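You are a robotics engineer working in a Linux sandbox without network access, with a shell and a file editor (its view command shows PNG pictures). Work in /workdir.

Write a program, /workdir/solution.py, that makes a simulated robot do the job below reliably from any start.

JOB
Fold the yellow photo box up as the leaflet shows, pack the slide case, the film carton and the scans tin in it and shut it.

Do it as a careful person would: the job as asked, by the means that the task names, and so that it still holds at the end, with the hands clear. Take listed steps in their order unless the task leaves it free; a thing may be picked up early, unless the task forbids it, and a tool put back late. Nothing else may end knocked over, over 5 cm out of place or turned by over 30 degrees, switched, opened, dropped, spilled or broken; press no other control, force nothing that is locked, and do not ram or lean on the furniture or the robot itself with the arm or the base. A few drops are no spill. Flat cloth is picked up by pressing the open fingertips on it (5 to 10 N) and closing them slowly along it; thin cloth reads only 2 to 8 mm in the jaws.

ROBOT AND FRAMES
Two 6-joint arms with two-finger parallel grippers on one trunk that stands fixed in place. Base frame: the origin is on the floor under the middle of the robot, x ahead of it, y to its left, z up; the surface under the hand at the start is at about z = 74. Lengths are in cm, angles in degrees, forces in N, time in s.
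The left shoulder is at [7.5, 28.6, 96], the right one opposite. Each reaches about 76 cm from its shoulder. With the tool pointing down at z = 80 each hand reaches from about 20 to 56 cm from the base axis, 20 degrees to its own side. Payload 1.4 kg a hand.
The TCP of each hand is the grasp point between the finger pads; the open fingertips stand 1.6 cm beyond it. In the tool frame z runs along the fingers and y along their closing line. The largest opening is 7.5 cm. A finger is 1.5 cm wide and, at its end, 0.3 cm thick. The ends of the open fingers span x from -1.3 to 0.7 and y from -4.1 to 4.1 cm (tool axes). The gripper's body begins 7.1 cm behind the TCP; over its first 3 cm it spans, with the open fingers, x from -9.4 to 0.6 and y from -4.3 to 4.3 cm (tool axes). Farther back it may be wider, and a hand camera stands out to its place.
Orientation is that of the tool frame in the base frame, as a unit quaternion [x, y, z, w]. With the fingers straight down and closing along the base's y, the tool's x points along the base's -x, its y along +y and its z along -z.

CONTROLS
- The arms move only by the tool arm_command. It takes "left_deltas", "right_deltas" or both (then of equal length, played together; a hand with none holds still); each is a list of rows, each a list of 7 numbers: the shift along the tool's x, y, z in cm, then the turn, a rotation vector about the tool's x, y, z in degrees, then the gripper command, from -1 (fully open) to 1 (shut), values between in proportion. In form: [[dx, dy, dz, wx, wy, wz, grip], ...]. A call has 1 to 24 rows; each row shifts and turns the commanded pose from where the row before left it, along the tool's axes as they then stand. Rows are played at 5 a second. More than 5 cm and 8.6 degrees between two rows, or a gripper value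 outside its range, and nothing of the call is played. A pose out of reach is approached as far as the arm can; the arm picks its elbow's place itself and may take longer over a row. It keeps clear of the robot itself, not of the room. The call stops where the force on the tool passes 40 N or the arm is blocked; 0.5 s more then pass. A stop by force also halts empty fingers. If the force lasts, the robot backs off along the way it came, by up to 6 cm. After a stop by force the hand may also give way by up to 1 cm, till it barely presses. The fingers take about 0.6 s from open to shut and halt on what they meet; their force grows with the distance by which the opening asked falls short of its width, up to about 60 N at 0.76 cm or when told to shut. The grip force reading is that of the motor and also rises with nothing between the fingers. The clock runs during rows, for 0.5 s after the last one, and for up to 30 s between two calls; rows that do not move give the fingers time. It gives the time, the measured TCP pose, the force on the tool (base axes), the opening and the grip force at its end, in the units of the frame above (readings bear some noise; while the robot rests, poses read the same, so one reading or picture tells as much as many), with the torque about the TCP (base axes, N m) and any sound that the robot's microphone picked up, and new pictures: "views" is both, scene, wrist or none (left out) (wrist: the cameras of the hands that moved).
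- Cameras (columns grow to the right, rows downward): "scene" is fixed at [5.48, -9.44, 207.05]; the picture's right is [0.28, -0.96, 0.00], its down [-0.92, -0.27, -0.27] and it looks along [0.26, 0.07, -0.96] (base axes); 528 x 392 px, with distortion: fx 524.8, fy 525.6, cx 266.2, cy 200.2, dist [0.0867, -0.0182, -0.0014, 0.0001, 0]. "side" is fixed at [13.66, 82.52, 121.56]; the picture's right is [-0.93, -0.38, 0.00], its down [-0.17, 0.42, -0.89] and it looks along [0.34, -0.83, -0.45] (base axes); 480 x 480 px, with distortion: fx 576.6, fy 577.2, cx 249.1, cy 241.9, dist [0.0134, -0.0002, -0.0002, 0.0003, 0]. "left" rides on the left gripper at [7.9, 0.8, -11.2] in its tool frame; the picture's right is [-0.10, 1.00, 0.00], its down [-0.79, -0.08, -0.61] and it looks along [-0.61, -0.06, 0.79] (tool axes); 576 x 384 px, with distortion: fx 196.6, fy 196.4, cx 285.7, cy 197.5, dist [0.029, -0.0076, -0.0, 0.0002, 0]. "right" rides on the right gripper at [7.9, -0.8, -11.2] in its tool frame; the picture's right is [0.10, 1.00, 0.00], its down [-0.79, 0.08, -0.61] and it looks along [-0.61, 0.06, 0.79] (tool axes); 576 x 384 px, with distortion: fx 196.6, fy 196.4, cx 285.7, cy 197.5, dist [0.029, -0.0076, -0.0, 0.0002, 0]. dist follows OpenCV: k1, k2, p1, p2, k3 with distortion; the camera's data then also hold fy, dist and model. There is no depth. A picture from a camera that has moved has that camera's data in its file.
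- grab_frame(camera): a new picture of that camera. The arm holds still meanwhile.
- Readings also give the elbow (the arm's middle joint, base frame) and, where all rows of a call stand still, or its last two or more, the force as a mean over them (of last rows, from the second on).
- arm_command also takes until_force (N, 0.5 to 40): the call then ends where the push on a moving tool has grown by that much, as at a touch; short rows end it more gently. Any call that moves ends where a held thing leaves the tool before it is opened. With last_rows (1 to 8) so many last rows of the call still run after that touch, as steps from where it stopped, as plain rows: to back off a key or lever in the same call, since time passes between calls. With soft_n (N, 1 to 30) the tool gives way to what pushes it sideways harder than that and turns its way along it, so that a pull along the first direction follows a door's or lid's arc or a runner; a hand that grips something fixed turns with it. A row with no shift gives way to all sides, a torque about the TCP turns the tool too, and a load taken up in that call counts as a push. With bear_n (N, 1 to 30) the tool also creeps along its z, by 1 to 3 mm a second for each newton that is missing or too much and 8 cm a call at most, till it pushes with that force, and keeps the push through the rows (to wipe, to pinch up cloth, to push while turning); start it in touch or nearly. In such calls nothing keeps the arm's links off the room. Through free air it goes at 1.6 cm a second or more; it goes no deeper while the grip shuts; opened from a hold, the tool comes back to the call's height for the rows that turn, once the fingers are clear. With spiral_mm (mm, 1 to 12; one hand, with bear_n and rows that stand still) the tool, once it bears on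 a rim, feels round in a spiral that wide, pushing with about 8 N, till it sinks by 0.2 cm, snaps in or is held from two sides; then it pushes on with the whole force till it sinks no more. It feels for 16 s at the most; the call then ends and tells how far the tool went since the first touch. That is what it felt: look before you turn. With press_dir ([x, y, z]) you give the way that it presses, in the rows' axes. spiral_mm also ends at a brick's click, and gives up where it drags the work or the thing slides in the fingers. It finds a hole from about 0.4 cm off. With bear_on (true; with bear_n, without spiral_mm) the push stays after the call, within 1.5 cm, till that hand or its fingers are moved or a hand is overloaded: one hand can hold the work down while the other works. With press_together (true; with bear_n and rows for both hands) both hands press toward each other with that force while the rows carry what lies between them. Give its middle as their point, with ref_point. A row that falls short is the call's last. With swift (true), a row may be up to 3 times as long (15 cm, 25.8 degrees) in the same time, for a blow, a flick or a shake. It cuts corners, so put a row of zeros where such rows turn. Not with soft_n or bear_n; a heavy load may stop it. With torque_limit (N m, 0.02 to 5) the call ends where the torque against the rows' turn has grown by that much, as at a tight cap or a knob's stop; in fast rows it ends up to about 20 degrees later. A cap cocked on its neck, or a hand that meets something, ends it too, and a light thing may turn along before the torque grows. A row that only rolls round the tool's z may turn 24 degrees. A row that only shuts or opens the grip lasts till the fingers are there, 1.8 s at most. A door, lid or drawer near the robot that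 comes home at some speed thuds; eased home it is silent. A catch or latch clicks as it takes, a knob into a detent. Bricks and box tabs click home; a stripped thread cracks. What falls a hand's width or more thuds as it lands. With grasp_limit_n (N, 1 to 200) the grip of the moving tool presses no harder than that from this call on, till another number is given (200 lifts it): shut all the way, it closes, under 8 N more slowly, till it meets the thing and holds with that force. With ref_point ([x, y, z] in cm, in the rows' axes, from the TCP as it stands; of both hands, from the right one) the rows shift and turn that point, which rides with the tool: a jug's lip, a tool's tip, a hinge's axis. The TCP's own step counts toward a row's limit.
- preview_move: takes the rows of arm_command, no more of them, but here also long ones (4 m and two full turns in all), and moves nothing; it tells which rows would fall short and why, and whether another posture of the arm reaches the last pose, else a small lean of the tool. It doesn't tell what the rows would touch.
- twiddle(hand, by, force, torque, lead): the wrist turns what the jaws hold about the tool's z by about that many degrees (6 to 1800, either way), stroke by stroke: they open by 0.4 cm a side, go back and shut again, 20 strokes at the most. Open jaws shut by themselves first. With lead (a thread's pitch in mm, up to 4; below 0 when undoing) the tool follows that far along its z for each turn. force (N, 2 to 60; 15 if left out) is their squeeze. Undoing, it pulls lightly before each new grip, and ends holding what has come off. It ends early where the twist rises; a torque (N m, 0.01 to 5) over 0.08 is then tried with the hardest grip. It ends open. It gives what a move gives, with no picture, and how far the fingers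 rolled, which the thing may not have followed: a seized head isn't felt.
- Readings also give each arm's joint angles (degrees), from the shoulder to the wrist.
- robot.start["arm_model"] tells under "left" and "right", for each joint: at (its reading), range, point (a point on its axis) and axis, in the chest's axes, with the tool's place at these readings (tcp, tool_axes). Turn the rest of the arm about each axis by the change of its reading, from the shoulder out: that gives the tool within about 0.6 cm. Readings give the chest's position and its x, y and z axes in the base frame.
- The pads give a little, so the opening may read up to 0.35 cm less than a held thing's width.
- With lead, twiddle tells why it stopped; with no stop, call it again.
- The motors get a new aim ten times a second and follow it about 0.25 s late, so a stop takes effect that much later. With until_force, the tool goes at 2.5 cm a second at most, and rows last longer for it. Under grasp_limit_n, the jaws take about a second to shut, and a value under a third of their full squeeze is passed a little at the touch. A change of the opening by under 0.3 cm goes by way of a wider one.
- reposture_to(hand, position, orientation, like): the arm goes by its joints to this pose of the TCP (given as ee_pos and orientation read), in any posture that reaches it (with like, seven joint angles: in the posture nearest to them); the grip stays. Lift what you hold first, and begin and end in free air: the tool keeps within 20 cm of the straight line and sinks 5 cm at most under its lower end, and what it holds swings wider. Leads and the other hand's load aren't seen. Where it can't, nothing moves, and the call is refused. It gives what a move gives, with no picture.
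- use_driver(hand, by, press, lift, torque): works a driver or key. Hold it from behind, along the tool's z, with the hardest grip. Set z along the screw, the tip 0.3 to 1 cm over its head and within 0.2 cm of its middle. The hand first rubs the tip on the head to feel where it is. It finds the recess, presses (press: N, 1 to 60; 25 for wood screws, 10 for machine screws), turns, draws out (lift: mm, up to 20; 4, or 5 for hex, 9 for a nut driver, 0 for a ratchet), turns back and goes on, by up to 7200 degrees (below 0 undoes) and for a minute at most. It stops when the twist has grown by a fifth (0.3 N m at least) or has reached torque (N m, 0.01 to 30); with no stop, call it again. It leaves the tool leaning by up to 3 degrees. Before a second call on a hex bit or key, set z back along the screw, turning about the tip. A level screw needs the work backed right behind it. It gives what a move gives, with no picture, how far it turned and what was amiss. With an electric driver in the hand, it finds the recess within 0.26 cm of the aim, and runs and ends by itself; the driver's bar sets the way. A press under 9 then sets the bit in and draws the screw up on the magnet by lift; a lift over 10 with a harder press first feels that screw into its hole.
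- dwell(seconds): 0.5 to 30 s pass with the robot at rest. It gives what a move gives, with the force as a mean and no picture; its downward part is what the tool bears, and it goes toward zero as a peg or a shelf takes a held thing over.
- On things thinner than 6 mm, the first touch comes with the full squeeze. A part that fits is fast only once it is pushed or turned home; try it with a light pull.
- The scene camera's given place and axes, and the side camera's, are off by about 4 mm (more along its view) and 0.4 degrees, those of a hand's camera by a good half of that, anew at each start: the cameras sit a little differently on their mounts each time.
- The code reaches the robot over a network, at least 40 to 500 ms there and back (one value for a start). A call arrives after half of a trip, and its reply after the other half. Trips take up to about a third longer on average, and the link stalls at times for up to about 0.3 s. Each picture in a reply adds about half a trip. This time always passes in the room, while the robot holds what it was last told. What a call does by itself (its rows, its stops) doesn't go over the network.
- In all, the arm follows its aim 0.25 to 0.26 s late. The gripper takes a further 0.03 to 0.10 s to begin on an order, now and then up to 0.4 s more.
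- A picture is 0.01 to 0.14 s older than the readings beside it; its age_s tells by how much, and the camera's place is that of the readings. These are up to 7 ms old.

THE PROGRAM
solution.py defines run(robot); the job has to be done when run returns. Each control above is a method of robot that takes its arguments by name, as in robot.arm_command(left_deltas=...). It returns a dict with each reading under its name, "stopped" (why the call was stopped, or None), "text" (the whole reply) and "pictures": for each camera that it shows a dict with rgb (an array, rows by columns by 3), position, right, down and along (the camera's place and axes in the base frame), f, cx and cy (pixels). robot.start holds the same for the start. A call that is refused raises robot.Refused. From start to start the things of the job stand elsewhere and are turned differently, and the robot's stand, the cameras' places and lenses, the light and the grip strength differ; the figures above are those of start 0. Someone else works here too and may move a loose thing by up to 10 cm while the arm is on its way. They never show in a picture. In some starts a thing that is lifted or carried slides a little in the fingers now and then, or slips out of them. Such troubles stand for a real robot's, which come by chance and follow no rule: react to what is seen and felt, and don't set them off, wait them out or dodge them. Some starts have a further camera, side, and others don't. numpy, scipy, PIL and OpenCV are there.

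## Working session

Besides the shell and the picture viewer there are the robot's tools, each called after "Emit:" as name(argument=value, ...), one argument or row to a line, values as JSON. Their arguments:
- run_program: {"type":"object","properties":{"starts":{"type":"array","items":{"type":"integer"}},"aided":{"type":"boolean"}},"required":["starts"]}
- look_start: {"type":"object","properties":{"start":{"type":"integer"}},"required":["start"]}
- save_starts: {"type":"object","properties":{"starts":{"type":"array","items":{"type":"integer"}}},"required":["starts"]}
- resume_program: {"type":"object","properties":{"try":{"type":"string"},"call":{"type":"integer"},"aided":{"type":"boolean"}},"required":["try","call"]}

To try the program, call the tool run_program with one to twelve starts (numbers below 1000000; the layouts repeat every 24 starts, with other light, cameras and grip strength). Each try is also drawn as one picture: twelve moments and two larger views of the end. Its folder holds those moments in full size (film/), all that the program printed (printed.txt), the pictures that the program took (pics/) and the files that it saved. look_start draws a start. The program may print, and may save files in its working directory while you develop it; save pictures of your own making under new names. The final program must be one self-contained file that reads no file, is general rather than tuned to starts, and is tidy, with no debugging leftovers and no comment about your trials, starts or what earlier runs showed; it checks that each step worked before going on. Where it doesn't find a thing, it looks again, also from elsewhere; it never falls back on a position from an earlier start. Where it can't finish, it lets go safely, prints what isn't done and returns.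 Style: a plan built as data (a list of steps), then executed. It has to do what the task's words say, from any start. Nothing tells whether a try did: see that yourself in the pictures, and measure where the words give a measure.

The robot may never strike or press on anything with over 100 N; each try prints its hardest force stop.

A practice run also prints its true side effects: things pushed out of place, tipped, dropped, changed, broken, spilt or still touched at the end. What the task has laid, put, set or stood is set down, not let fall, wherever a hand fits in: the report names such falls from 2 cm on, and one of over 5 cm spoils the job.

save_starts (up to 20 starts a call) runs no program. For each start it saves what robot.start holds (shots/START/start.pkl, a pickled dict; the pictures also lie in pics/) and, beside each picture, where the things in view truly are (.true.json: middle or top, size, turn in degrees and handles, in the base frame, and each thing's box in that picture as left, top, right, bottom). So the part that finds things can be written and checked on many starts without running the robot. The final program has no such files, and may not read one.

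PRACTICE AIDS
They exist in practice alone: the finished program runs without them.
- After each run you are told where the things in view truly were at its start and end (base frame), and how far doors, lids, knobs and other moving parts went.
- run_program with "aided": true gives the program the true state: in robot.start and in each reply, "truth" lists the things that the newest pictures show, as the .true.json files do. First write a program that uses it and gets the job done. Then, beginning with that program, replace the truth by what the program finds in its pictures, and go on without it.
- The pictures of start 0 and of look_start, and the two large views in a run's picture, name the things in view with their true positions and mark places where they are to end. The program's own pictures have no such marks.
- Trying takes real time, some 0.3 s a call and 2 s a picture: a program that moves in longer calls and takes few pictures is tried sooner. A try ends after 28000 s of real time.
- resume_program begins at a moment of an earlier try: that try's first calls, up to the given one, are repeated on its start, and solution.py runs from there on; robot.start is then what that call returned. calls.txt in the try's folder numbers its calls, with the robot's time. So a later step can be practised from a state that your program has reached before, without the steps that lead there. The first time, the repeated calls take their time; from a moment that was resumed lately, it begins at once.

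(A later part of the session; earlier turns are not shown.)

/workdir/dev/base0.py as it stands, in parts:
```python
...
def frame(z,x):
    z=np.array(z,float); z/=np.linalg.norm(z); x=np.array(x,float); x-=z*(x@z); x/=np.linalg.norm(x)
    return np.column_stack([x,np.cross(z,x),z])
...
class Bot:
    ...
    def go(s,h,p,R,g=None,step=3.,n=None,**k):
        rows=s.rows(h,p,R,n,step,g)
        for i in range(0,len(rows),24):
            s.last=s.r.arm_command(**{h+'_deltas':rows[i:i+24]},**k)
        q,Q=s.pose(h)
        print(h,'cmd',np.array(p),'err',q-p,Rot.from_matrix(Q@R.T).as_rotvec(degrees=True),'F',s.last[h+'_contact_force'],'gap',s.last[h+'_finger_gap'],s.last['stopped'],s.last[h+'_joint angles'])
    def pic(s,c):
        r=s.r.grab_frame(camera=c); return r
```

```bash
cd /workdir; ls runs/003_start0 runs/003_start0/pics; head -c 1500 runs/003_start0/printed.txt; cat runs/003_start0/calls.txt; cat > dev/mont.py <<'E'
import sys,cv2,numpy as np
# mont.py out cols scale files...
out,cols,sc=sys.argv[1],int(sys.argv[2]),float(sys.argv[3])
ims=[]
for f in sys.argv[4:]:
    crop=None
    if ':' in f: f,c=f.split(':'); crop=[int(x) for x in c.split(',')]
    m=cv2.imread(f)
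    if crop: m=m[crop[1]:crop[3],crop[0]:crop[2]]
    m=cv2.resize(m,None,fx=sc,fy=sc,interpolation=cv2.INTER_CUBIC if sc>1 else cv2.INTER_AREA)
    cv2.putText(m,f.split('/')[-1][:-4],(3,12),0,.45,(255,255,255),1)
    ims.append(m)
H=max(m.shape[0] for m in ims);W=max(m.shape[1] for m in ims)
rows=(len(ims)+cols-1)//cols
M=np.zeros((rows*H,cols*W,3),np.uint8)
for i,m in enumerate(ims): M[i//cols*H:i//cols*H+m.shape[0],i%cols*W:i%cols*W+m.shape[1]]=m
cv2.imwrite(out,M)
E
```

```text
runs/003_start0:
calls.txt
film
film.png
pics
printed.txt
solution.py

runs/003_start0/pics:
000_left.json
000_left.png
000_right.json
000_right.png
000_scene.json
000_scene.png
000_side.json
000_side.png
003_left.json
003_left.png
010_left.json
010_left.png
013_left.json
013_left.png
015_side.json
015_side.png
018_side.json
018_side.png
020_side.json
020_side.png
021_left.json
021_left.png
022_scene.json
022_scene.png
['Refused', 'start']
dict_keys(['stopped', 'text', 'time_s', 'left_ee_pos', 'left_orientation', 'left_contact_force', 'left_wrist_torque', 'left_finger_gap', 'left_grip_force', 'left_joint angles', 'left_elbow', 'right_ee_pos', 'right_orientation', 'right_contact_force', 'right_wrist_torque', 'right_finger_gap', 'right_grip_force', 'right_joint angles', 'right_elbow', 'chest position', 'chest axes', 'truth', 'pictures', 'arm_model'])
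right cmd [ 30 -30 100] err [ 0.09  0.14 -0.15] [ 0.   -0.23 -1.03] F [-2.1, 0.5, -2.0] gap 7.5 None [0.1, 2.7, 0.0, 97.6, 79.5, 90.0, 1.1]
time_s: 1.6
left_ee_pos: [26.45, 6.63, 97.76]
left_orientation: [0.005, 1.0, -0.005, 0.0]
left_contact_force: [-0.1, 0.2, 0.3]
left_wrist_torque: [0.01, 0.02, 0.0]
left_finger_gap: 7.5
left_grip_force: 0.1
left_joint angles: [43.1, 14.9, 0.0, 88.3, 76.5, 89.5, 42.5]
left_elbow: [12.4, 23.99, 121.5]
right_ee_pos: [30.09, -29.86, 99.85]
right_orientation: [0.009, 1.0, 0.0, 0.002]
right_contact_force: [-2.1, 0.5, -2.0]
right_wrist_torque: [0.03, -0.03, -0.02]
right_finger_gap: 7.5
right_grip_force: 0.1
right_joint angles: [0.1, 2.7, 0.0, 97.6, 79.5, 90.0, 1.1]
right_elbow: [9.19, -29.98, 122.4]
right joints allow a turn about the tool's z of: [120.0, -120.0]
chest position: [-0.0, 0.0, 95.99]
chest axes: [[1.0, 0.0, 0.0], [0.0, 1.0, 0.0], [0.0, 0.0, 1.0]]
dict_keys(['stopped', 'text', 'time_s', 'left_ee_pos', 'left_orientation', 'left_contact_force', 'left_wrist_torque', 'left_finger_gap', 'left_grip_force', 'le1 1.6 s arm_command
2 3.2 s arm_command
3 3.3 s grab_frame
4 4.4 s arm_command
5 5.4 s arm_command
6 6.4 s arm_command
7 7.4 s arm_command
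8 9.0 s arm_command
9 9.1 s grab_frame
10 11.1 s arm_command
11 11.2 s grab_frame
12 13.9 s arm_command
13 14.0 s grab_frame
14 17.0 s arm_command
15 17.1 s grab_frame
16 19.2 s arm_command
17 19.3 s grab_frame
18 19.4 s grab_frame
19 19.6 s grab_frame
```

```bash
cd /workdir/runs/003_start0/pics; python3 ../../../dev/mont.py /workdir/v/a.png 2 1.6 003_left.png 010_left.png 013_left.png 021_left.png; python3 ../../../dev/mont.py /workdir/v/b.png 3 1.3 015_side.png 018_side.png 020_side.png
```

```text
(no output)
```

View /workdir/v/a.png

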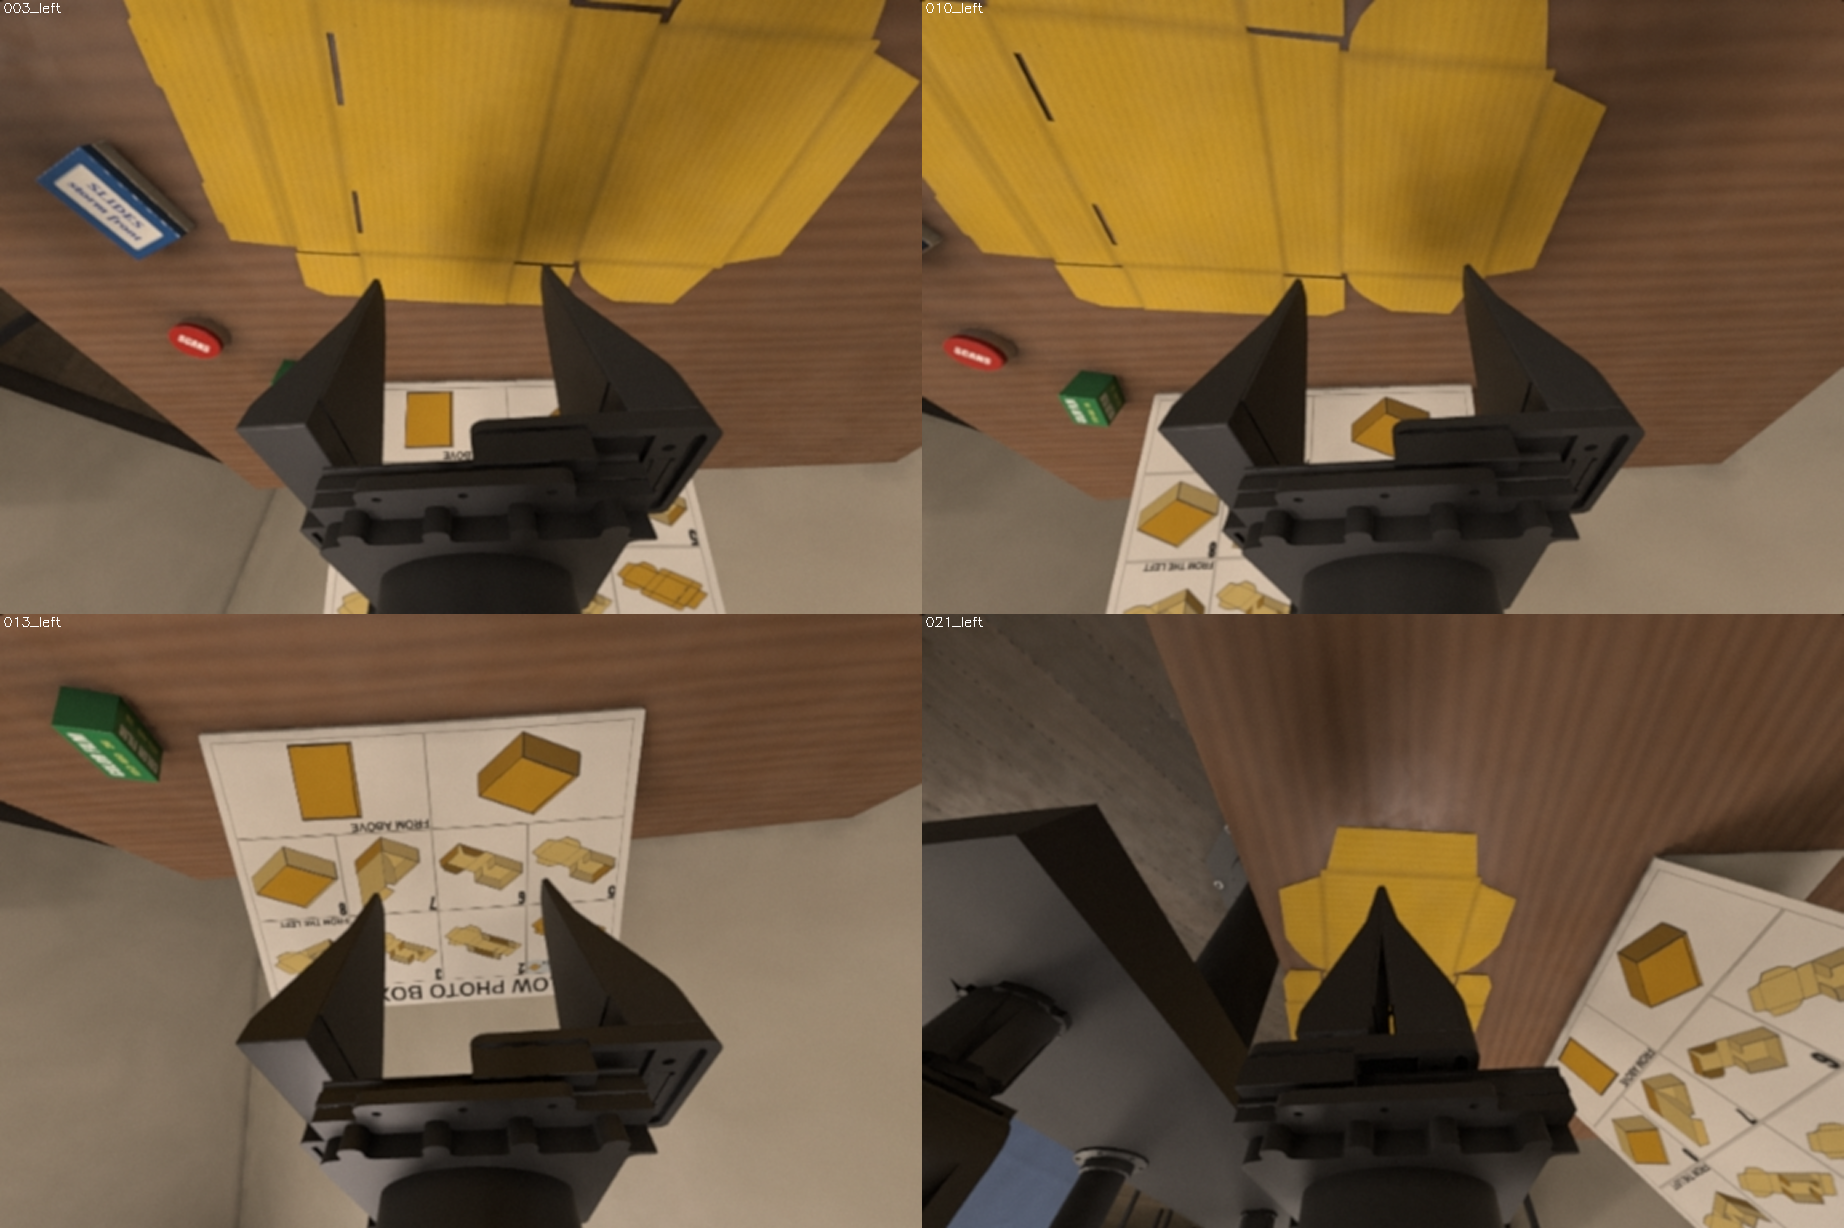

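View /workdir/v/b.png

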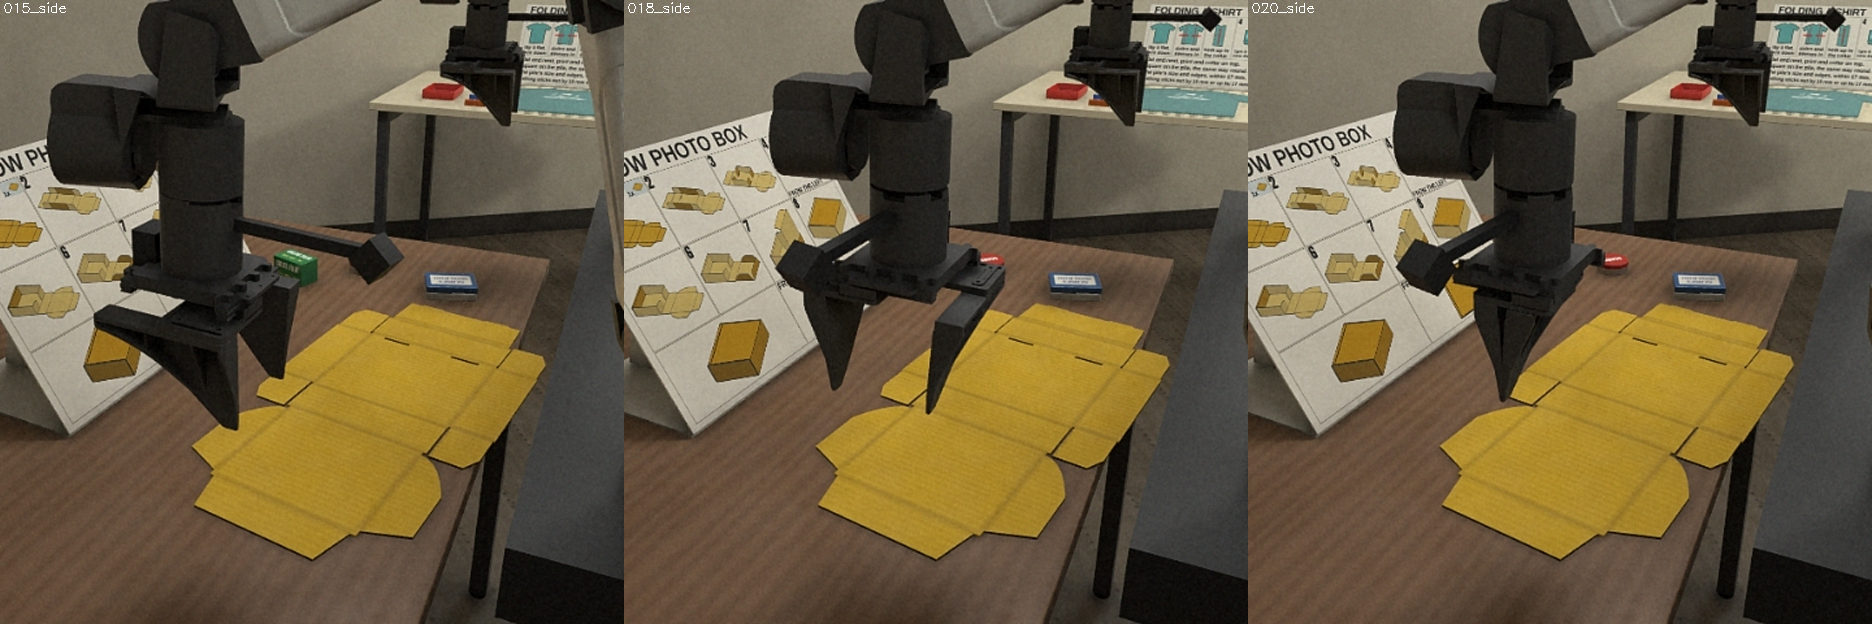

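```bash
cd /workdir; cat > dev/cam.py <<'E'
import numpy as np, cv2, json
def project(cam,P):
    P=np.asarray(P,float); d=P-np.asarray(cam['position'])
    x=d@np.asarray(cam['right']); y=d@np.asarray(cam['down']); z=d@np.asarray(cam['along'])
    z=np.where(z<1e-3,np.nan,z)
    x=x/z;y=y/z; k1,k2,p1,p2,k3=cam['dist']; r2=x*x+y*y
    r2=np.where(r2>4.5,np.nan,r2)
    s=1+k1*r2+k2*r2*r2+k3*r2**3
    xd=x*s+2*p1*x*y+p2*(r2+2*x*x); yd=y*s+p1*(r2+2*y*y)+2*p2*x*y
    return np.stack([cam['f']*xd+cam['cx'],cam['fy']*yd+cam['cy']],-1)
def ortho(cam,x0,x1,y0,y1,res,z=74.0):
    xs=np.arange(x1,x0,-res); ys=np.arange(y1,y0,-res)
    X,Y=np.meshgrid(xs,ys,indexing='ij')
    uv=np.nan_to_num(project(cam,np.stack([X,Y,np.full_like(X,z)],-1)),nan=-10).astype(np.float32)
    return cv2.remap(cam['rgb'],uv[...,0],uv[...,1],cv2.INTER_LINEAR)
def load(p):
    c=json.load(open(p+'.json')); c['rgb']=cv2.imread(p+'.png')[...,::-1].copy(); return c
E
python3 -c "
import sys; sys.path.insert(0,'dev')
from cam import *; from tr import *
ims=[]
for i in range(24):
    m=ortho(L(i)['pictures']['scene'],0,90,-55,65,0.375)
    for x in range(0,90,20): cv2.line(m,(0,int((90-x)/.375)),(8,int((90-x)/.375)),(0,255,255),1)
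    cv2.circle(m,(int(65/.375),int(55/.375)),2,(0,255,255),-1)
    cv2.putText(m,str(i),(10,15),0,.5,(255,255,255),1); ims.append(m)
cv2.imwrite('v/a.png',np.vstack([np.hstack(ims[k*6:k*6+6]) for k in range(4)])[...,::-1])
"

```

```text
(no output)
```

View /workdir/v/a.png

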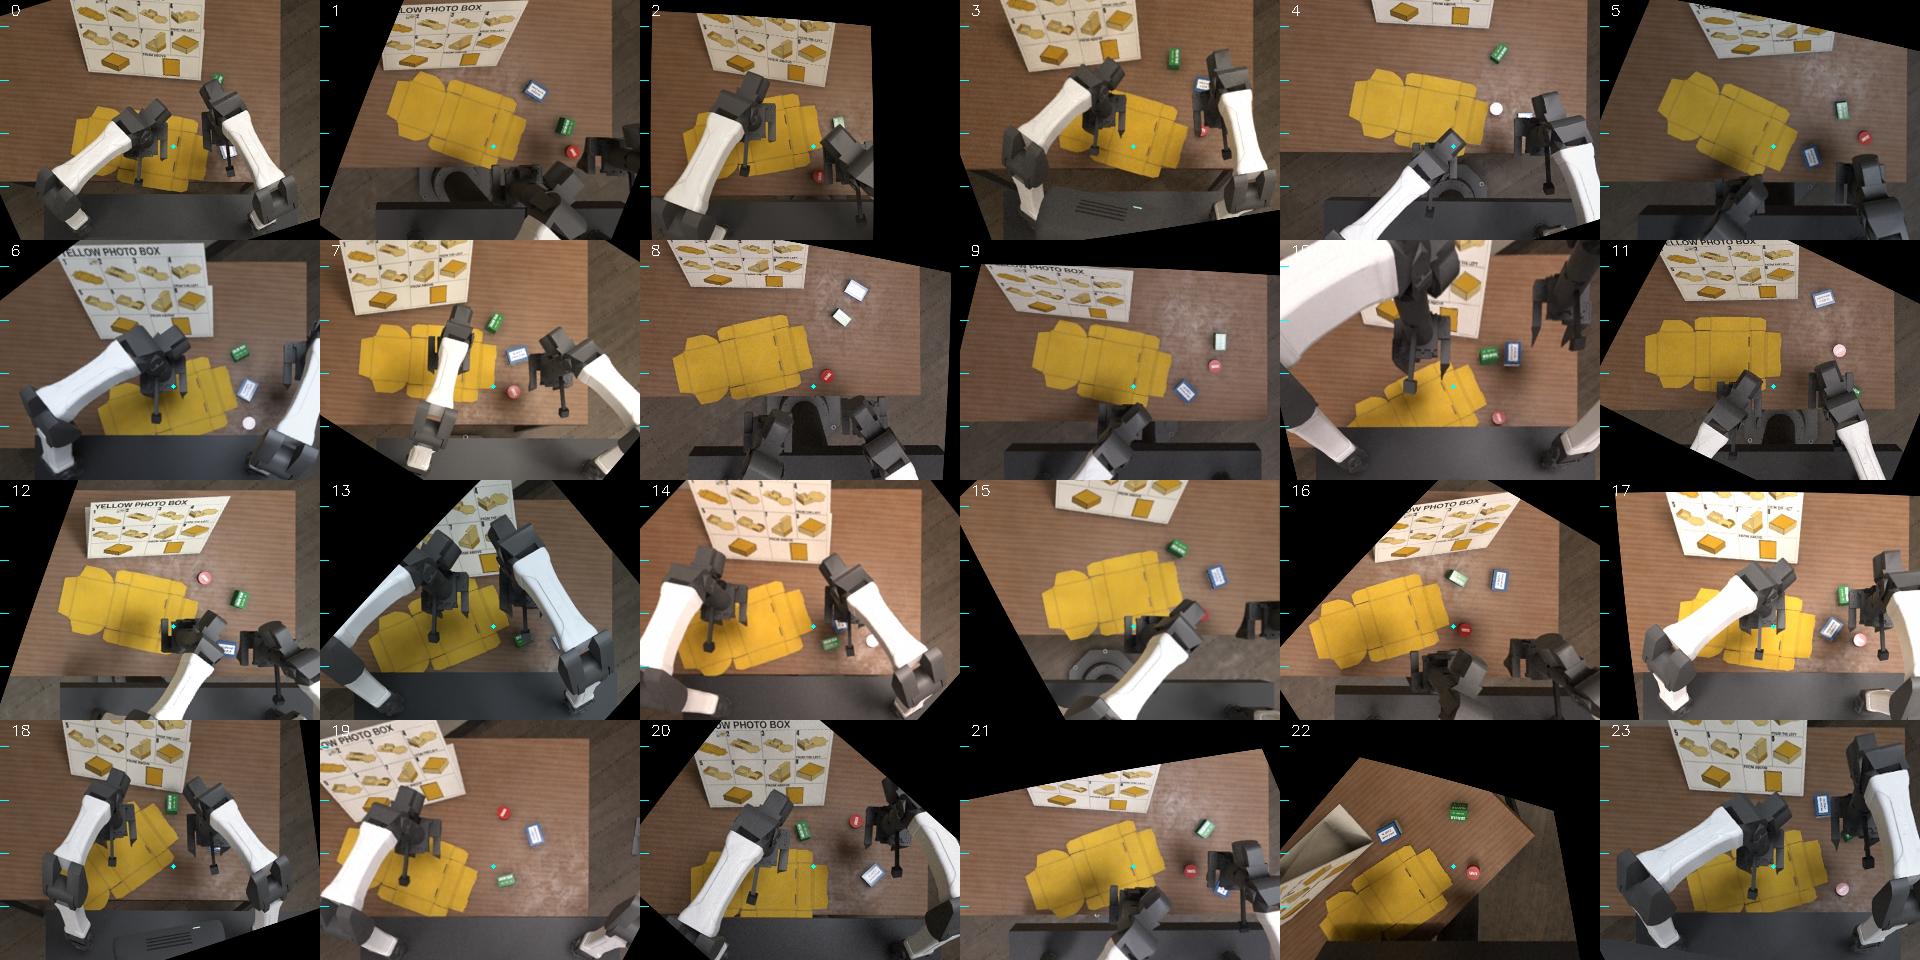

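```bash
cd /workdir; cat >> dev/base0.py <<'E'
def Rz(a): return Rot.from_euler('z',a,degrees=True).as_matrix()
def RV(v): return Rot.from_rotvec(v,degrees=True).as_matrix()
def things(r): 
    t=r.get('truth') or []
    if isinstance(t,dict): t=t['things']
    return {x['name'].replace('yellow photo box ',''):x for x in t}
def angs(r):
    T=things(r); b=T.get('yellow photo box')
    return ' '.join(f"{''.join(w[0] for w in n.split()).upper() if n!='lid' else 'LID'}={t['now']:.0f}" for n,t in sorted(T.items()) if 'now' in t and abs(t['now'])>0.5)+(f" box {b['centre']} {b['yaw']} tilt {b['tilt']}" if b else '')
E
cat dev/base0.py > solution.py; cat >> solution.py <<'E'
def run(robot):
    b=Bot(robot)
    box=things(robot.start)['yellow photo box']; c=np.array(box['centre']); c[2]=74; B=Rz(box['yaw'])
    def T(h,tip,z,x,**k):
        R=B@frame(z,x); b.go(h,c+B@np.array(tip)-R[:,2]*1.6,R,**k)
    def look(cam='side'):
        r=b.pic(cam); print('   ',angs(r))
    zr=[0,.35,-1]
    T('left',[-14,10,16],[0,0,-1],[0,1,0],g=1)
    T('right',[5,-4,16],zr,[0,-1,0],g=1)
    T('right',[5,-4,2],zr,[0,-1,0])
    T('right',[5,-4,-1],zr,[0,-1,0],until_force=5,step=.5); print(b.last['text'])
    b.last=robot.arm_command(right_deltas=[[0,0,0,0,0,0,1]]*6,bear_n=12,bear_on=True); print(b.last['text'])
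    zl=[.3,0,-1]
    T('left',[-15.5,3,2],zl,[0,1,0]); look('left')
    T('left',[-15.5,3,-1],zl,[0,1,0],until_force=4,step=.5); print(b.last['text']); look('left'); look()
    b.last=robot.arm_command(left_deltas=[[0,0,0,0,0,0,1]]*2); print(b.last['text'])
E
```

```text
(no output)
```

Emit:
run_program(
  starts=[9],
  aided=true,
)

```text
start 9: the program ran to its end; ended at 19 s after 11 calls; force stops 0; side effects: lab box is still touched; picture: runs/004_start9/film.png
truly, at the start (base frame, cm): yellow photo box middle [42.8, 5.9, 74.1], turned -11.0 degrees; slide case middle [33.7, -19.0, 75.1], turned -135.0 degrees; yellow photo box inside top [42.8, 6.1, 74.3], turned -11.0 degrees; film carton middle [52.1, -31.5, 75.9], turned 178.0 degrees; scans tin middle [42.9, -29.9, 74.9], turned 93.0 degrees; yellow photo box left front ear middle [29.6, -1.9, 74.1], turned to -0.0 degrees (shut 90.0, open 0.0); yellow photo box left side middle [31.7, 8.2, 74.1], turned to -0.0 degrees (shut 90.0, open 0.0); yellow photo box front wall middle [40.7, -4.2, 74.1], turned to -0.0 degrees (shut 90.0, open 0.0); yellow photo box wall top middle [40.1, -7.1, 74.1], turned to -0.0 degrees (shut 90.0, open 0.0); yellow photo box left back ear middle [33.7, 18.2, 74.1], turned to 0.0 degrees (shut 90.0, open 0.0); yellow photo box inner wall middle [39.5, -10.0, 74.1], turned to -0.0 degrees (shut 90.0, open 0.0); yellow photo box back wall middle [44.8, 16.1, 74.1], turned to -0.0 degrees (shut 90.0, open 0.0); yellow photo box right front ear middle [51.8, -6.4, 74.1], turned to -0.0 degrees (shut 90.0, open 0.0); yellow photo box right side middle [53.9, 3.7, 74.1], turned to -0.0 degrees (shut 90.0, open 0.0); yellow photo box left lid wing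 middle [36.8, 28.0, 74.1], turned to 0.0 degrees (shut 90.0, open 0.0); yellow photo box lid middle [46.8, 25.7, 74.1], turned to 0.0 degrees (shut 90.0, open 0.0)
truly, at the end (base frame, cm): yellow photo box middle [42.8, 6.0, 74.1], turned -11.0 degrees; slide case middle [33.7, -19.0, 75.1], turned -135.0 degrees; yellow photo box inside top [42.8, 6.1, 74.3], turned -11.0 degrees; film carton middle [52.1, -31.5, 75.9], turned 178.0 degrees; scans tin middle [42.9, -29.9, 74.9], turned 93.0 degrees; yellow photo box left side middle [31.7, 8.2, 74.1], turned to 0.0 degrees (shut 90.0, open 0.0); yellow photo box front wall middle [40.7, -4.2, 74.1], turned to 0.0 degrees (shut 90.0, open 0.0); yellow photo box left back ear middle [33.7, 18.3, 74.2], turned to 0.0 degrees (shut 90.0, open 0.0); yellow photo box right side middle [53.9, 3.7, 74.1], turned to 0.0 degrees (shut 90.0, open 0.0); yellow photo box right front ear middle [51.8, -6.3, 74.1], turned to 0.0 degrees (shut 90.0, open 0.0); yellow photo box wall top middle [40.2, -7.1, 74.2], turned to -0.0 degrees (shut 90.0, open 0.0); yellow photo box inner wall middle [39.6, -10.0, 74.2], turned to -0.0 degrees (shut 90.0, open 0.0); yellow photo box left front ear middle [29.7, -1.8, 74.1], turned to 0.0 degrees (shut 90.0, open 0.0); yellow photo box back wall middle [44.8, 16.1, 74.1], turned to 0.0 degrees (shut 90.0, open 0.0); yellow photo box right back ear middle [55.9, 13.8, 74.1], turned to 0.0 degrees (shut 90.0, open 0.0); yellow photo box left lid wing middle [36.8, 28.0, 74.2], turned to 0.0 degrees (shut 90.0, open 0.0)
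truly, parts that move: yellow photo box left front ear turns from 90 (shut) to 0 (open) degrees: -0 at the start, -0 to -0 on the way, 0 at the end; yellow photo box left side turns from 90 (shut) to 0 (open) degrees: -0 at the start, -0 to -0 on the way, 0 at the end; yellow photo box front wall turns from 90 (shut) to 0 (open) degrees: -0 at the start, -0 to -0 on the way, 0 at the end; yellow photo box wall top turns from 90 (shut) to 0 (open) degrees: -0 at the start, -0 to -0 on the way, -0 at the end; yellow photo box left back ear turns from 90 (shut) to 0 (open) degrees: 0 at the start, 0 to 0 on the way, 0 at the end; yellow photo box inner wall turns from 90 (shut) to 0 (open) degrees: -0 at the start, -0 to -0 on the way, -0 at the end; yellow photo box back wall turns from 90 (shut) to 0 (open) degrees: -0 at the start, -0 to -0 on the way, 0 at the end; yellow photo box right front ear turns from 90 (shut) to 0 (open) degrees: -0 at the start, -0 to -0 on the way, 0 at the end
0001], [-0.0003, -0.0001, 1.0]]
left cmd [27.71 11.89 77.53] err [-0.52  0.6   0.23] [ 1.57  1.84 -0.7 ] F [1.4, 0.3, 1.6] gap 0.0 None [52.9, 18.0, 0.0, 138.7, 13.0, 100.4, -49.9]
     box [42.8, 6.0, 74.1] -11.0 tilt 0
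left cmd [27.71 11.89 74.53] err [-0.25  0.38  1.26] [1.32 0.4  0.03] F [-0.5, -1.5, 2.2] gap 0.0 stopped in row 6 (left hand): the force on the tool changed by as much as was asked; the commanded pose now lies on the row's line, as far along as the tool got [53.3, 22.6, 0.0, 139.5, 6.7, 101.7, -49.0]
time_s: 17.3
left_ee_pos: [27.46, 12.27, 75.79]
left_orientation: [0.765, 0.629, 0.097, 0.101]
left_contact_force: [-0.5, -1.5, 2.2]
left_wrist_torque: [-0.07, -0.01, -0.04]
left_finger_gap: 0.0
left_grip_force: 40.1
left_joint angles: [53.3, 22.6, 0.0, 139.5, 6.7, 101.7, -49.0]
left_elbow: [13.2, 20.29, 120.42]
right_ee_pos: [46.85, 0.46, 75.61]
right_orientation: [-0.624, 0.765, 0.104, 0.122]
right_contact_force: [-2.6, -3.2, 12.8]
right_still pressing with: 12
right_wrist_torque: [0.0, -0.04, 0.01]
right_finger_gap: 0.0
right_grip_force: 41.0
right_joint angles: [35.8, 60.4, 0.0, 64.4, 41.7, 77.4, -41.0]
right_elbow: [26.19, -15.39, 109.01]
left joints allow a turn about the tool's z of: [30.0, -60.0]
chest position: [-0.05, -0.02, 96.0]
chest axes: [[1.0, 0.0, 0.0003], [0.0, 1.0, 0.0001], [-0.0003, -0.0001, 1.0]]
stopped in row 6 (left hand): the force on the tool changed by as much as was asked; the commanded pose now lies on the row's line, as far along as the tool got
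     box [42.8, 6.0, 74.1] -11.0 tilt 0
     box [42.8, 6.0, 74.1] -11.0 tilt 0
time_s: 18.8
left_ee_pos: [27.46, 12.27, 75.79]
left_orientation: [0.765, 0.629, 0.097, 0.101]
left_contact_force: [-0.5, -2.4, 1.3]
left_mean force: [-0.48, -1.89, 1.07]
left_wrist_torque: [-0.04, -0.01, 0.03]
left_finger_gap: 0.0
left_grip_force: 40.4
left_joint angles: [53.3, 22.5, 0.0, 139.5, 6.7, 101.6, -49.0]
left_elbow: [13.2, 20.29, 120.42]
right_ee_pos: [46.84, 0.46, 75.6]
right_orientation: [-0.624, 0.765, 0.104, 0.122]
right_contact_force: [0.1, -1.3, 15.2]
right_mean force: [-0.18, -1.32, 14.82]
right_still pressing with: 12
right_wrist_torque: [-0.04, 0.03, -0.01]
right_finger_gap: 0.0
right_grip_force: 41.3
right_joint angles: [35.8, 60.3, 0.0, 64.6, 41.5, 77.4, -41.0]
right_elbow: [26.19, -15.43, 109.09]
left joints allow a turn about the tool's z of: [30.0, -60.0]
chest position: [-0.05, -0.02, 96.0]
chest axes: [[1.0, 0.0, 0.0003], [0.0, 1.0, 0.0001], [-0.0003, -0.0001, 1.0]]
```

```bash
cd /workdir; cat > dev/base1.py <<'E'
import numpy as np, cv2, pickle
from scipy.spatial.transform import Rotation as Rot
np.set_printoptions(suppress=True,precision=2,linewidth=200)
LOG=open('log.txt','w')
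def log(*a): print(*a,file=LOG,flush=True)
def frame(z,x):
    z=np.array(z,float); z/=np.linalg.norm(z); x=np.array(x,float); x-=z*(x@z); x/=np.linalg.norm(x)
    return np.column_stack([x,np.cross(z,x),z])
DOWN=frame([0,0,-1],[-1,0,0])
def Rz(a): return Rot.from_euler('z',a,degrees=True).as_matrix()
def RV(v): return Rot.from_rotvec(v,degrees=True).as_matrix()
def sind(a): return np.sin(np.radians(a))
def cosd(a): return np.cos(np.radians(a))
SHORT={'left side':'LS','right side':'RS','left front ear':'LFE','right front ear':'RFE','left back ear':'LBE','right back ear':'RBE','front wall':'FW','wall top':'WT','inner wall':'IW','back wall':'BW','lid':'LID','lid flap':'FLAP','left lid wing':'LW','right lid wing':'RW'}
def things(r): 
    t=r.get('truth') or []
    if isinstance(t,dict): t=t['things']
    return {x['name'].replace('yellow photo box ',''):x for x in t}
def angs(r):
    T=things(r); b=T.get('yellow photo box')
    return ' '.join(f"{SHORT[n]}={T[n]['now']:.0f}" for n in SHORT if n in T and abs(T[n]['now'])>0.5)+(f" box {b['centre']} {b['yaw']} t{b['tilt']}" if b else '')
class Bot:
    def __init__(s,robot):
        s.r=robot; s.last=robot.start; s.n=0
        s.cmd={h:s.pose(h) for h in ('left','right')}; s.grip={'left':-1,'right':-1}
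    def pose(s,h):
        return np.array(s.last[h+'_ee_pos'],float),Rot.from_quat(s.last[h+'_orientation']).as_matrix()
    def rows(s,h,p,R,n=None,step=3.,g=None):
        p0,R0=s.cmd[h]; p=np.array(p,float)
        rv=Rot.from_matrix(R0.T@R).as_rotvec(degrees=True)
        n=n or max(1,int(np.ceil(max(np.linalg.norm(p-p0)/step,np.linalg.norm(rv)/8))))
        if g is not None: s.grip[h]=g
        out=[]
        for i in range(n):
            Ri=R0@Rot.from_rotvec(rv*i/n,degrees=True).as_matrix()
            out.append([*map(float,Ri.T@(p-p0)/n),*map(float,rv/n),s.grip[h]])
        s.cmd[h]=(p,R)
        return out
    def go(s,h,p,R,g=None,step=3.,n=None,**k):
        p0,R0=s.cmd[h]
        rows=s.rows(h,p,R,n,step,g)
        for i in range(0,len(rows),24):
            s.last=s.r.arm_command(**{h+'_deltas':rows[i:i+24]},**k); s.n+=1
            if s.last['stopped']: break
        q,Q=s.pose(h)
        if s.last['stopped']:
            d=np.array(p)-p0; t=np.clip((q-p0)@d/max(d@d,1e-9),0,1); s.cmd[h]=(p0+t*d,R0@RV(t*Rot.from_matrix(R0.T@R).as_rotvec(degrees=True)))
        B=s.B
        log(s.n,h[0],'tip',B.T@(q+Q[:,2]*1.6-s.c),'err',B.T@(q+Q[:,2]*1.6-p-R[:,2]*1.6),B.T@Rot.from_matrix(Q@R.T).as_rotvec(degrees=True).round(1),'F',(B.T@s.last[h+'_contact_force']).round(1),'gap',s.last[h+'_finger_gap'],(s.last['stopped'] or '')[:60],angs(s.last))
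    def pic(s,c):
        r=s.r.grab_frame(camera=c); s.n+=1; log(s.n,'   pic',c,angs(r)); return r
    def T(s,h,tip,z,x,**k):
        R=s.B@frame(z,x); s.go(h,s.c+s.B@np.array(tip)-R[:,2]*1.6,R,**k)
    def setbox(s,r):
        box=things(r)['yellow photo box']; s.c=np.array(box['centre']); s.c[2]=74; s.B=Rz(box['yaw'])
E
cat dev/base1.py > solution.py; cat >> solution.py <<'E'
def run(robot):
    b=Bot(robot); b.setbox(robot.start); T=b.T
    zr=[-.1,.35,-1]
    T('left',[-14,10,16],[0,0,-1],[0,1,0],g=1)
    T('right',[6,-4,16],zr,[0,-1,0],g=1)
    for z in (2,.5,0,-.5,-1,-1.5): T('right',[6,-4,z],zr,[0,-1,0])
    zl=[.3,0,-1]
    T('left',[-15.5,3,2],zl,[0,1,0])
    for z in (0.3,0,-.3): T('left',[-15.5,3,z],zl,[0,1,0])
    for x in (-14.5,-14,-13.5,-13,-12.5): T('left',[x,3,-.2],zl,[0,1,0])
    b.pic('side'); b.pic('left')
    for a in (10,20,30,45,60,75,90):
        T('left',[-8.65-4.2*cosd(a),3,4.2*sind(a)],zl,[0,1,0],step=.5); b.pic('side')
    T('left',[-15,3,4.2],zl,[0,1,0],step=1); b.pic('side')
    robot.dwell(seconds=10); b.pic('side')
E
```

```text
(no output)
```

Emit:
run_program(
  starts=[9],
  aided=true,
)

```text
start 9: the program ran to its end; ended at 46 s after 37 calls; force stops 1, the hardest at 44 N; side effects: lab box is still touched; picture: runs/005_start9/film.png
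truly, at the start (base frame, cm): yellow photo box middle [42.8, 5.9, 74.1], turned -11.0 degrees; slide case middle [33.7, -19.0, 75.1], turned -135.0 degrees; yellow photo box inside top [42.8, 6.1, 74.3], turned -11.0 degrees; film carton middle [52.1, -31.5, 75.9], turned 178.0 degrees; scans tin middle [42.9, -29.9, 74.9], turned 93.0 degrees; yellow photo box left front ear middle [29.6, -1.9, 74.1], turned to -0.0 degrees (shut 90.0, open 0.0); yellow photo box left side middle [31.7, 8.2, 74.1], turned to -0.0 degrees (shut 90.0, open 0.0); yellow photo box front wall middle [40.7, -4.2, 74.1], turned to -0.0 degrees (shut 90.0, open 0.0); yellow photo box wall top middle [40.1, -7.1, 74.1], turned to -0.0 degrees (shut 90.0, open 0.0); yellow photo box left back ear middle [33.7, 18.2, 74.1], turned to 0.0 degrees (shut 90.0, open 0.0); yellow photo box inner wall middle [39.5, -10.0, 74.1], turned to -0.0 degrees (shut 90.0, open 0.0); yellow photo box back wall middle [44.8, 16.1, 74.1], turned to -0.0 degrees (shut 90.0, open 0.0); yellow photo box right front ear middle [51.8, -6.4, 74.1], turned to -0.0 degrees (shut 90.0, open 0.0); yellow photo box right side middle [53.9, 3.7, 74.1], turned to -0.0 degrees (shut 90.0, open 0.0); yellow photo box left lid wing middle [36.8, 28.0, 74.1], turned to 0.0 degrees (shut 90.0, open 0.0); yellow photo box lid middle [46.8, 25.7, 74.1], turned to 0.0 degrees (shut 90.0, open 0.0)
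truly, at the end (base frame, cm): yellow photo box middle [42.8, 6.0, 74.1], turned -11.0 degrees; slide case middle [33.7, -19.0, 75.1], turned -135.0 degrees; yellow photo box inside top [42.8, 6.1, 74.3], turned -11.0 degrees; film carton middle [52.1, -31.5, 75.9], turned 178.0 degrees; scans tin middle [42.9, -29.9, 74.9], turned 93.0 degrees; yellow photo box front wall middle [40.7, -4.2, 74.2], turned to 0.0 degrees (shut 90.0, open 0.0); yellow photo box right front ear middle [51.8, -6.3, 74.2], turned to 0.0 degrees (shut 90.0, open 0.0); yellow photo box left side middle [31.7, 8.2, 74.2], turned to -0.0 degrees (shut 90.0, open 0.0); yellow photo box right side middle [53.9, 3.7, 74.2], turned to 0.0 degrees (shut 90.0, open 0.0); yellow photo box wall top middle [40.1, -7.1, 74.2], turned to -0.0 degrees (shut 90.0, open 0.0); yellow photo box left back ear middle [33.7, 18.3, 74.2], turned to -0.0 degrees (shut 90.0, open 0.0); yellow photo box inner wall middle [39.5, -10.0, 74.2], turned to -0.0 degrees (shut 90.0, open 0.0); yellow photo box left front ear middle [29.7, -1.8, 74.2], turned to 0.0 degrees (shut 90.0, open 0.0); yellow photo box back wall middle [44.8, 16.1, 74.2], turned to 0.0 degrees (shut 90.0, open 0.0); yellow photo box right back ear middle [55.9, 13.8, 74.2], turned to -0.0 degrees (shut 90.0, open 0.0); yellow photo box left lid wing middle [36.8, 28.0, 74.2], turned to -0.0 degrees (shut 90.0, open 0.0)
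truly, parts that move: yellow photo box left front ear turns from 90 (shut) to 0 (open) degrees: -0 at the start, -0 to -0 on the way, 0 at the end; yellow photo box left side turns from 90 (shut) to 0 (open) degrees: -0 at the start, -0 to -0 on the way, -0 at the end; yellow photo box front wall turns from 90 (shut) to 0 (open) degrees: -0 at the start, -0 to -0 on the way, 0 at the end; yellow photo box wall top turns from 90 (shut) to 0 (open) degrees: -0 at the start, -0 to -0 on the way, -0 at the end; yellow photo box left back ear turns from 90 (shut) to 0 (open) degrees: 0 at the start, 0 to 0 on the way, -0 at the end; yellow photo box inner wall turns from 90 (shut) to 0 (open) degrees: -0 at the start, -0 to -0 on the way, -0 at the end; yellow photo box back wall turns from 90 (shut) to 0 (open) degrees: -0 at the start, -0 to -0 on the way, 0 at the end; yellow photo box right front ear turns from 90 (shut) to 0 (open) degrees: -0 at the start, -0 to -0 on the way, 0 at the end
```

```bash
cd /workdir; d=$(ls -d runs/*|tail -1); ls $d; cat $d/log.txt; python3 dev/mont.py v/a.png 5 1.1 $(for f in $d/pics/*side.png; do echo $f:130,130,480,400; done | tail -n +2)
```

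```text
calls.txt
film
film.png
log.txt
pics
printed.txt
solution.py
1 l tip [-14.28  10.03  16.06] err [-0.28  0.03  0.06] [0.55 0.31 2.  ] F [ 2.1 -1.7  1. ] gap 0.0   box [42.8, 5.9, 74.1] -11.0 t0
2 r tip [ 5.95 -5.22 15.94] err [-0.05 -1.22 -0.06] [-0.51 -0.51 -3.  ] F [0.  0.9 0. ] gap 0.0   box [42.8, 5.9, 74.1] -11.0 t0
3 r tip [ 5.44 -5.92  2.48] err [-0.56 -1.92  0.48] [-1.63  0.5  -2.8 ] F [-4.5 -3.5 -0.6] gap 0.0   box [42.8, 5.9, 74.1] -11.0 t0
4 r tip [ 5.64 -5.84  1.05] err [-0.36 -1.84  0.55] [-1.27  0.26 -2.8 ] F [-1.  -0.1  1.1] gap 0.0   box [42.8, 5.9, 74.1] -11.0 t0
5 r tip [ 5.72 -5.86  0.48] err [-0.28 -1.86  0.48] [-1.16  0.18 -2.8 ] F [-0.2  0.6  0.3] gap 0.0   box [42.8, 5.9, 74.1] -11.0 t0
6 r tip [ 5.65 -5.76  0.23] err [-0.35 -1.76  0.73] [-1.14  0.08 -2.7 ] F [-0.6 -0.7  7.1] gap 0.0   box [42.8, 5.9, 74.1] -11.0 t0
7 r tip [ 5.53 -5.73  0.12] err [-0.47 -1.73  1.12] [-0.9   0.44 -2.6 ] F [ 1.2 -1.3 13.7] gap 0.0   box [42.8, 5.9, 74.1] -11.0 t0
8 r tip [ 5.51 -5.72  0.02] err [-0.49 -1.72  1.52] [-0.82  0.55 -2.6 ] F [-3.3 -4.6 20.2] gap 0.0   box [42.8, 5.9, 74.1] -11.0 t0
9 l tip [-16.31   3.21   1.92] err [-0.81  0.21 -0.08] [ 0.64  1.96 -0.9 ] F [ 0.4 -0.8  1. ] gap 0.0   box [42.8, 5.9, 74.1] -11.0 t0
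10 l tip [-16.04   2.85   0.27] err [-0.54 -0.15 -0.03] [ 0.34  0.88 -0.6 ] F [0.9 1.2 1.2] gap 0.0   box [42.8, 5.9, 74.1] -11.0 t0
11 l tip [-15.88   2.97   0.18] err [-0.38 -0.03  0.18] [ 0.51  0.51 -0.3 ] F [-3.4 -2.1 11.2] gap 0.0   box [42.8, 5.9, 74.1] -11.0 t0
12 l tip [-15.91   3.01   0.09] err [-0.41  0.01  0.39] [ 1.08  0.21 -0.2 ] F [-7.9 -3.2 25.7] gap 0.0   box [42.8, 5.9, 74.1] -11.0 t0
13 l tip [-15.83   3.15   0.03] err [-1.33  0.15  0.23] [0.78 2.29 0.6 ] F [-13.9  -5.9  32. ] gap 0.0   box [42.8, 6.0, 74.1] -11.0 t0
14 l tip [-15.89   3.28  -0.12] err [-1.89  0.28  0.08] [0.63 3.59 0.6 ] F [-15.6  -6.2  32.3] gap 0.0   box [42.8, 6.0, 74.1] -11.0 t0
15 l tip [-15.88   3.33  -0.18] err [-2.38  0.33  0.02] [0.44 5.08 0.7 ] F [-17.1  -6.4  33.1] gap 0.0   box [42.8, 6.0, 74.1] -11.0 t0
16 l tip [-15.78   3.04   0.11] err [-2.78  0.04  0.31] [0.11 5.73 0.6 ] F [-3.2 -4.  18.6] gap 0.0 stopped in row 1 (left hand): the force on the tool passed i  box [42.8, 6.0, 74.1] -11.0 t0
17 l tip [-15.73   3.14   0.07] err [-3.23  0.14  0.27] [0.08 7.45 1.2 ] F [-8.9 -4.8 23. ] gap 0.04   box [42.8, 6.0, 74.1] -11.0 t0
18    pic side  box [42.8, 6.0, 74.1] -11.0 t0
19    pic left  box [42.8, 6.0, 74.1] -11.0 t0
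20 l tip [-15.29   3.27   0.59] err [-2.5   0.27 -0.14] [0.21 6.26 1.2 ] F [ 0.8 -0.9 -1. ] gap 0.0   box [42.8, 6.0, 74.1] -11.0 t0
21    pic side  box [42.8, 6.0, 74.1] -11.0 t0
22 l tip [-14.87   3.34   1.1 ] err [-2.27  0.34 -0.34] [-0.03  5.9   1.1 ] F [-0.2  0.1 -1.2] gap 0.0   box [42.8, 6.0, 74.1] -11.0 t0
23    pic side  box [42.8, 6.0, 74.1] -11.0 t0
24 l tip [-14.52   3.33   1.64] err [-2.23  0.33 -0.46] [0.15 6.04 1.2 ] F [-0.9  0.1 -1.8] gap 0.0   box [42.8, 6.0, 74.1] -11.0 t0
25    pic side  box [42.8, 6.0, 74.1] -11.0 t0
26 l tip [-13.87   3.37   2.5 ] err [-2.25  0.37 -0.47] [0.17 5.94 1.2 ] F [ 0.1 -1.1 -1.4] gap 0.0   box [42.8, 6.0, 74.1] -11.0 t0
27    pic side  box [42.8, 6.0, 74.1] -11.0 t0
28 l tip [-12.69   3.38   3.24] err [-1.94  0.38 -0.4 ] [0.15 5.53 1.2 ] F [-2.   0.1 -0.6] gap 0.0   box [42.8, 6.0, 74.1] -11.0 t0
29    pic side  box [42.8, 6.0, 74.1] -11.0 t0
30 l tip [-11.65   3.43   3.7 ] err [-1.91  0.43 -0.36] [0.17 5.43 1.2 ] F [-1.7  1.2  0.7] gap 0.0   box [42.8, 6.0, 74.1] -11.0 t0
31    pic side  box [42.8, 6.0, 74.1] -11.0 t0
32 l tip [-10.45   3.38   3.71] err [-1.8   0.38 -0.49] [0.38 5.37 1.3 ] F [-2.  -0.1 -0.4] gap 0.0   box [42.8, 6.0, 74.1] -11.0 t0
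33    pic side  box [42.8, 6.0, 74.1] -11.0 t0
34 l tip [-17.18   3.41   4.15] err [-2.18  0.41 -0.05] [0.61 6.84 0.1 ] F [ 1.4 -1.  -1.6] gap 0.0   box [42.8, 6.0, 74.1] -11.0 t0
35    pic side  box [42.8, 6.0, 74.1] -11.0 t0
36    pic side  box [42.8, 6.0, 74.1] -11.0 t0
```

```bash
cd /workdir; cat dev/base1.py > solution.py; cat >> solution.py <<'E'
def run(robot):
    b=Bot(robot); b.setbox(robot.start); T=b.T
    rec=[]
    def keep(h,tag=''):
        rec.append((h,tag,b.cmd[h],{k:v for k,v in b.last.items() if k not in('pictures','text','truth')}))
    def repo(h,p,R):
        b.last=robot.reposture_to(hand=h,position=list(map(float,p)),orientation=list(map(float,Rot.from_matrix(R).as_quat()))); b.cmd[h]=(np.array(p,float),R); b.n+=1
        q,Q=b.pose(h); log('repo',h,q-p,Rot.from_matrix(Q@R.T).as_rotvec(degrees=True),b.last['time_s']); keep(h,'repo')
    log(robot.start['right_orientation'],robot.start['left_orientation'])
    r=robot.preview_move(right_deltas=[[0,0,5,0,0,0,-1]]); log({k:v for k,v in r.items() if k!='truth'})
    r=robot.preview_move(right_deltas=[[0,60,0,0,0,0,-1],[0,0,0,0,80,0,-1]]); log({k:v for k,v in r.items() if k!='truth'})
    repo('right',[30,-35,98],DOWN); repo('left',[32,12,96],DOWN); log(b.last['text'][-300:])
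    rng=np.random.default_rng(0)
    for h,other,park in (('left','right',[30,45,98]),('right','left',[30,-35,98])):
        for i in range(12):
            s=1 if h=='left' else -1
            tip=np.array([rng.uniform(-8,8),rng.uniform(-6,20) if s>0 else rng.uniform(-14,8),rng.uniform(4,16)])
            a=180-s*rng.uniform(-20,110); z=np.array([rng.uniform(-.5,.3),rng.uniform(-.4,.4)-.2*s,-1])
            T(h,tip,z,[cosd(a),sind(a),0],g=-1); keep(h,'move')
            p,R=b.cmd[h]; b.go(h,p,R,n=2); keep(h,'still')
            r=b.pic(h); rec.append((h,'pic',r['pictures'][h],None))
        b.go(h,np.array(park,float),DOWN); keep(h,'move')
        if h=='left': b.pic('scene')
    b.pic('scene')
    pickle.dump(rec,open('rec.pkl','wb'))
E
```

```text
(no output)
```

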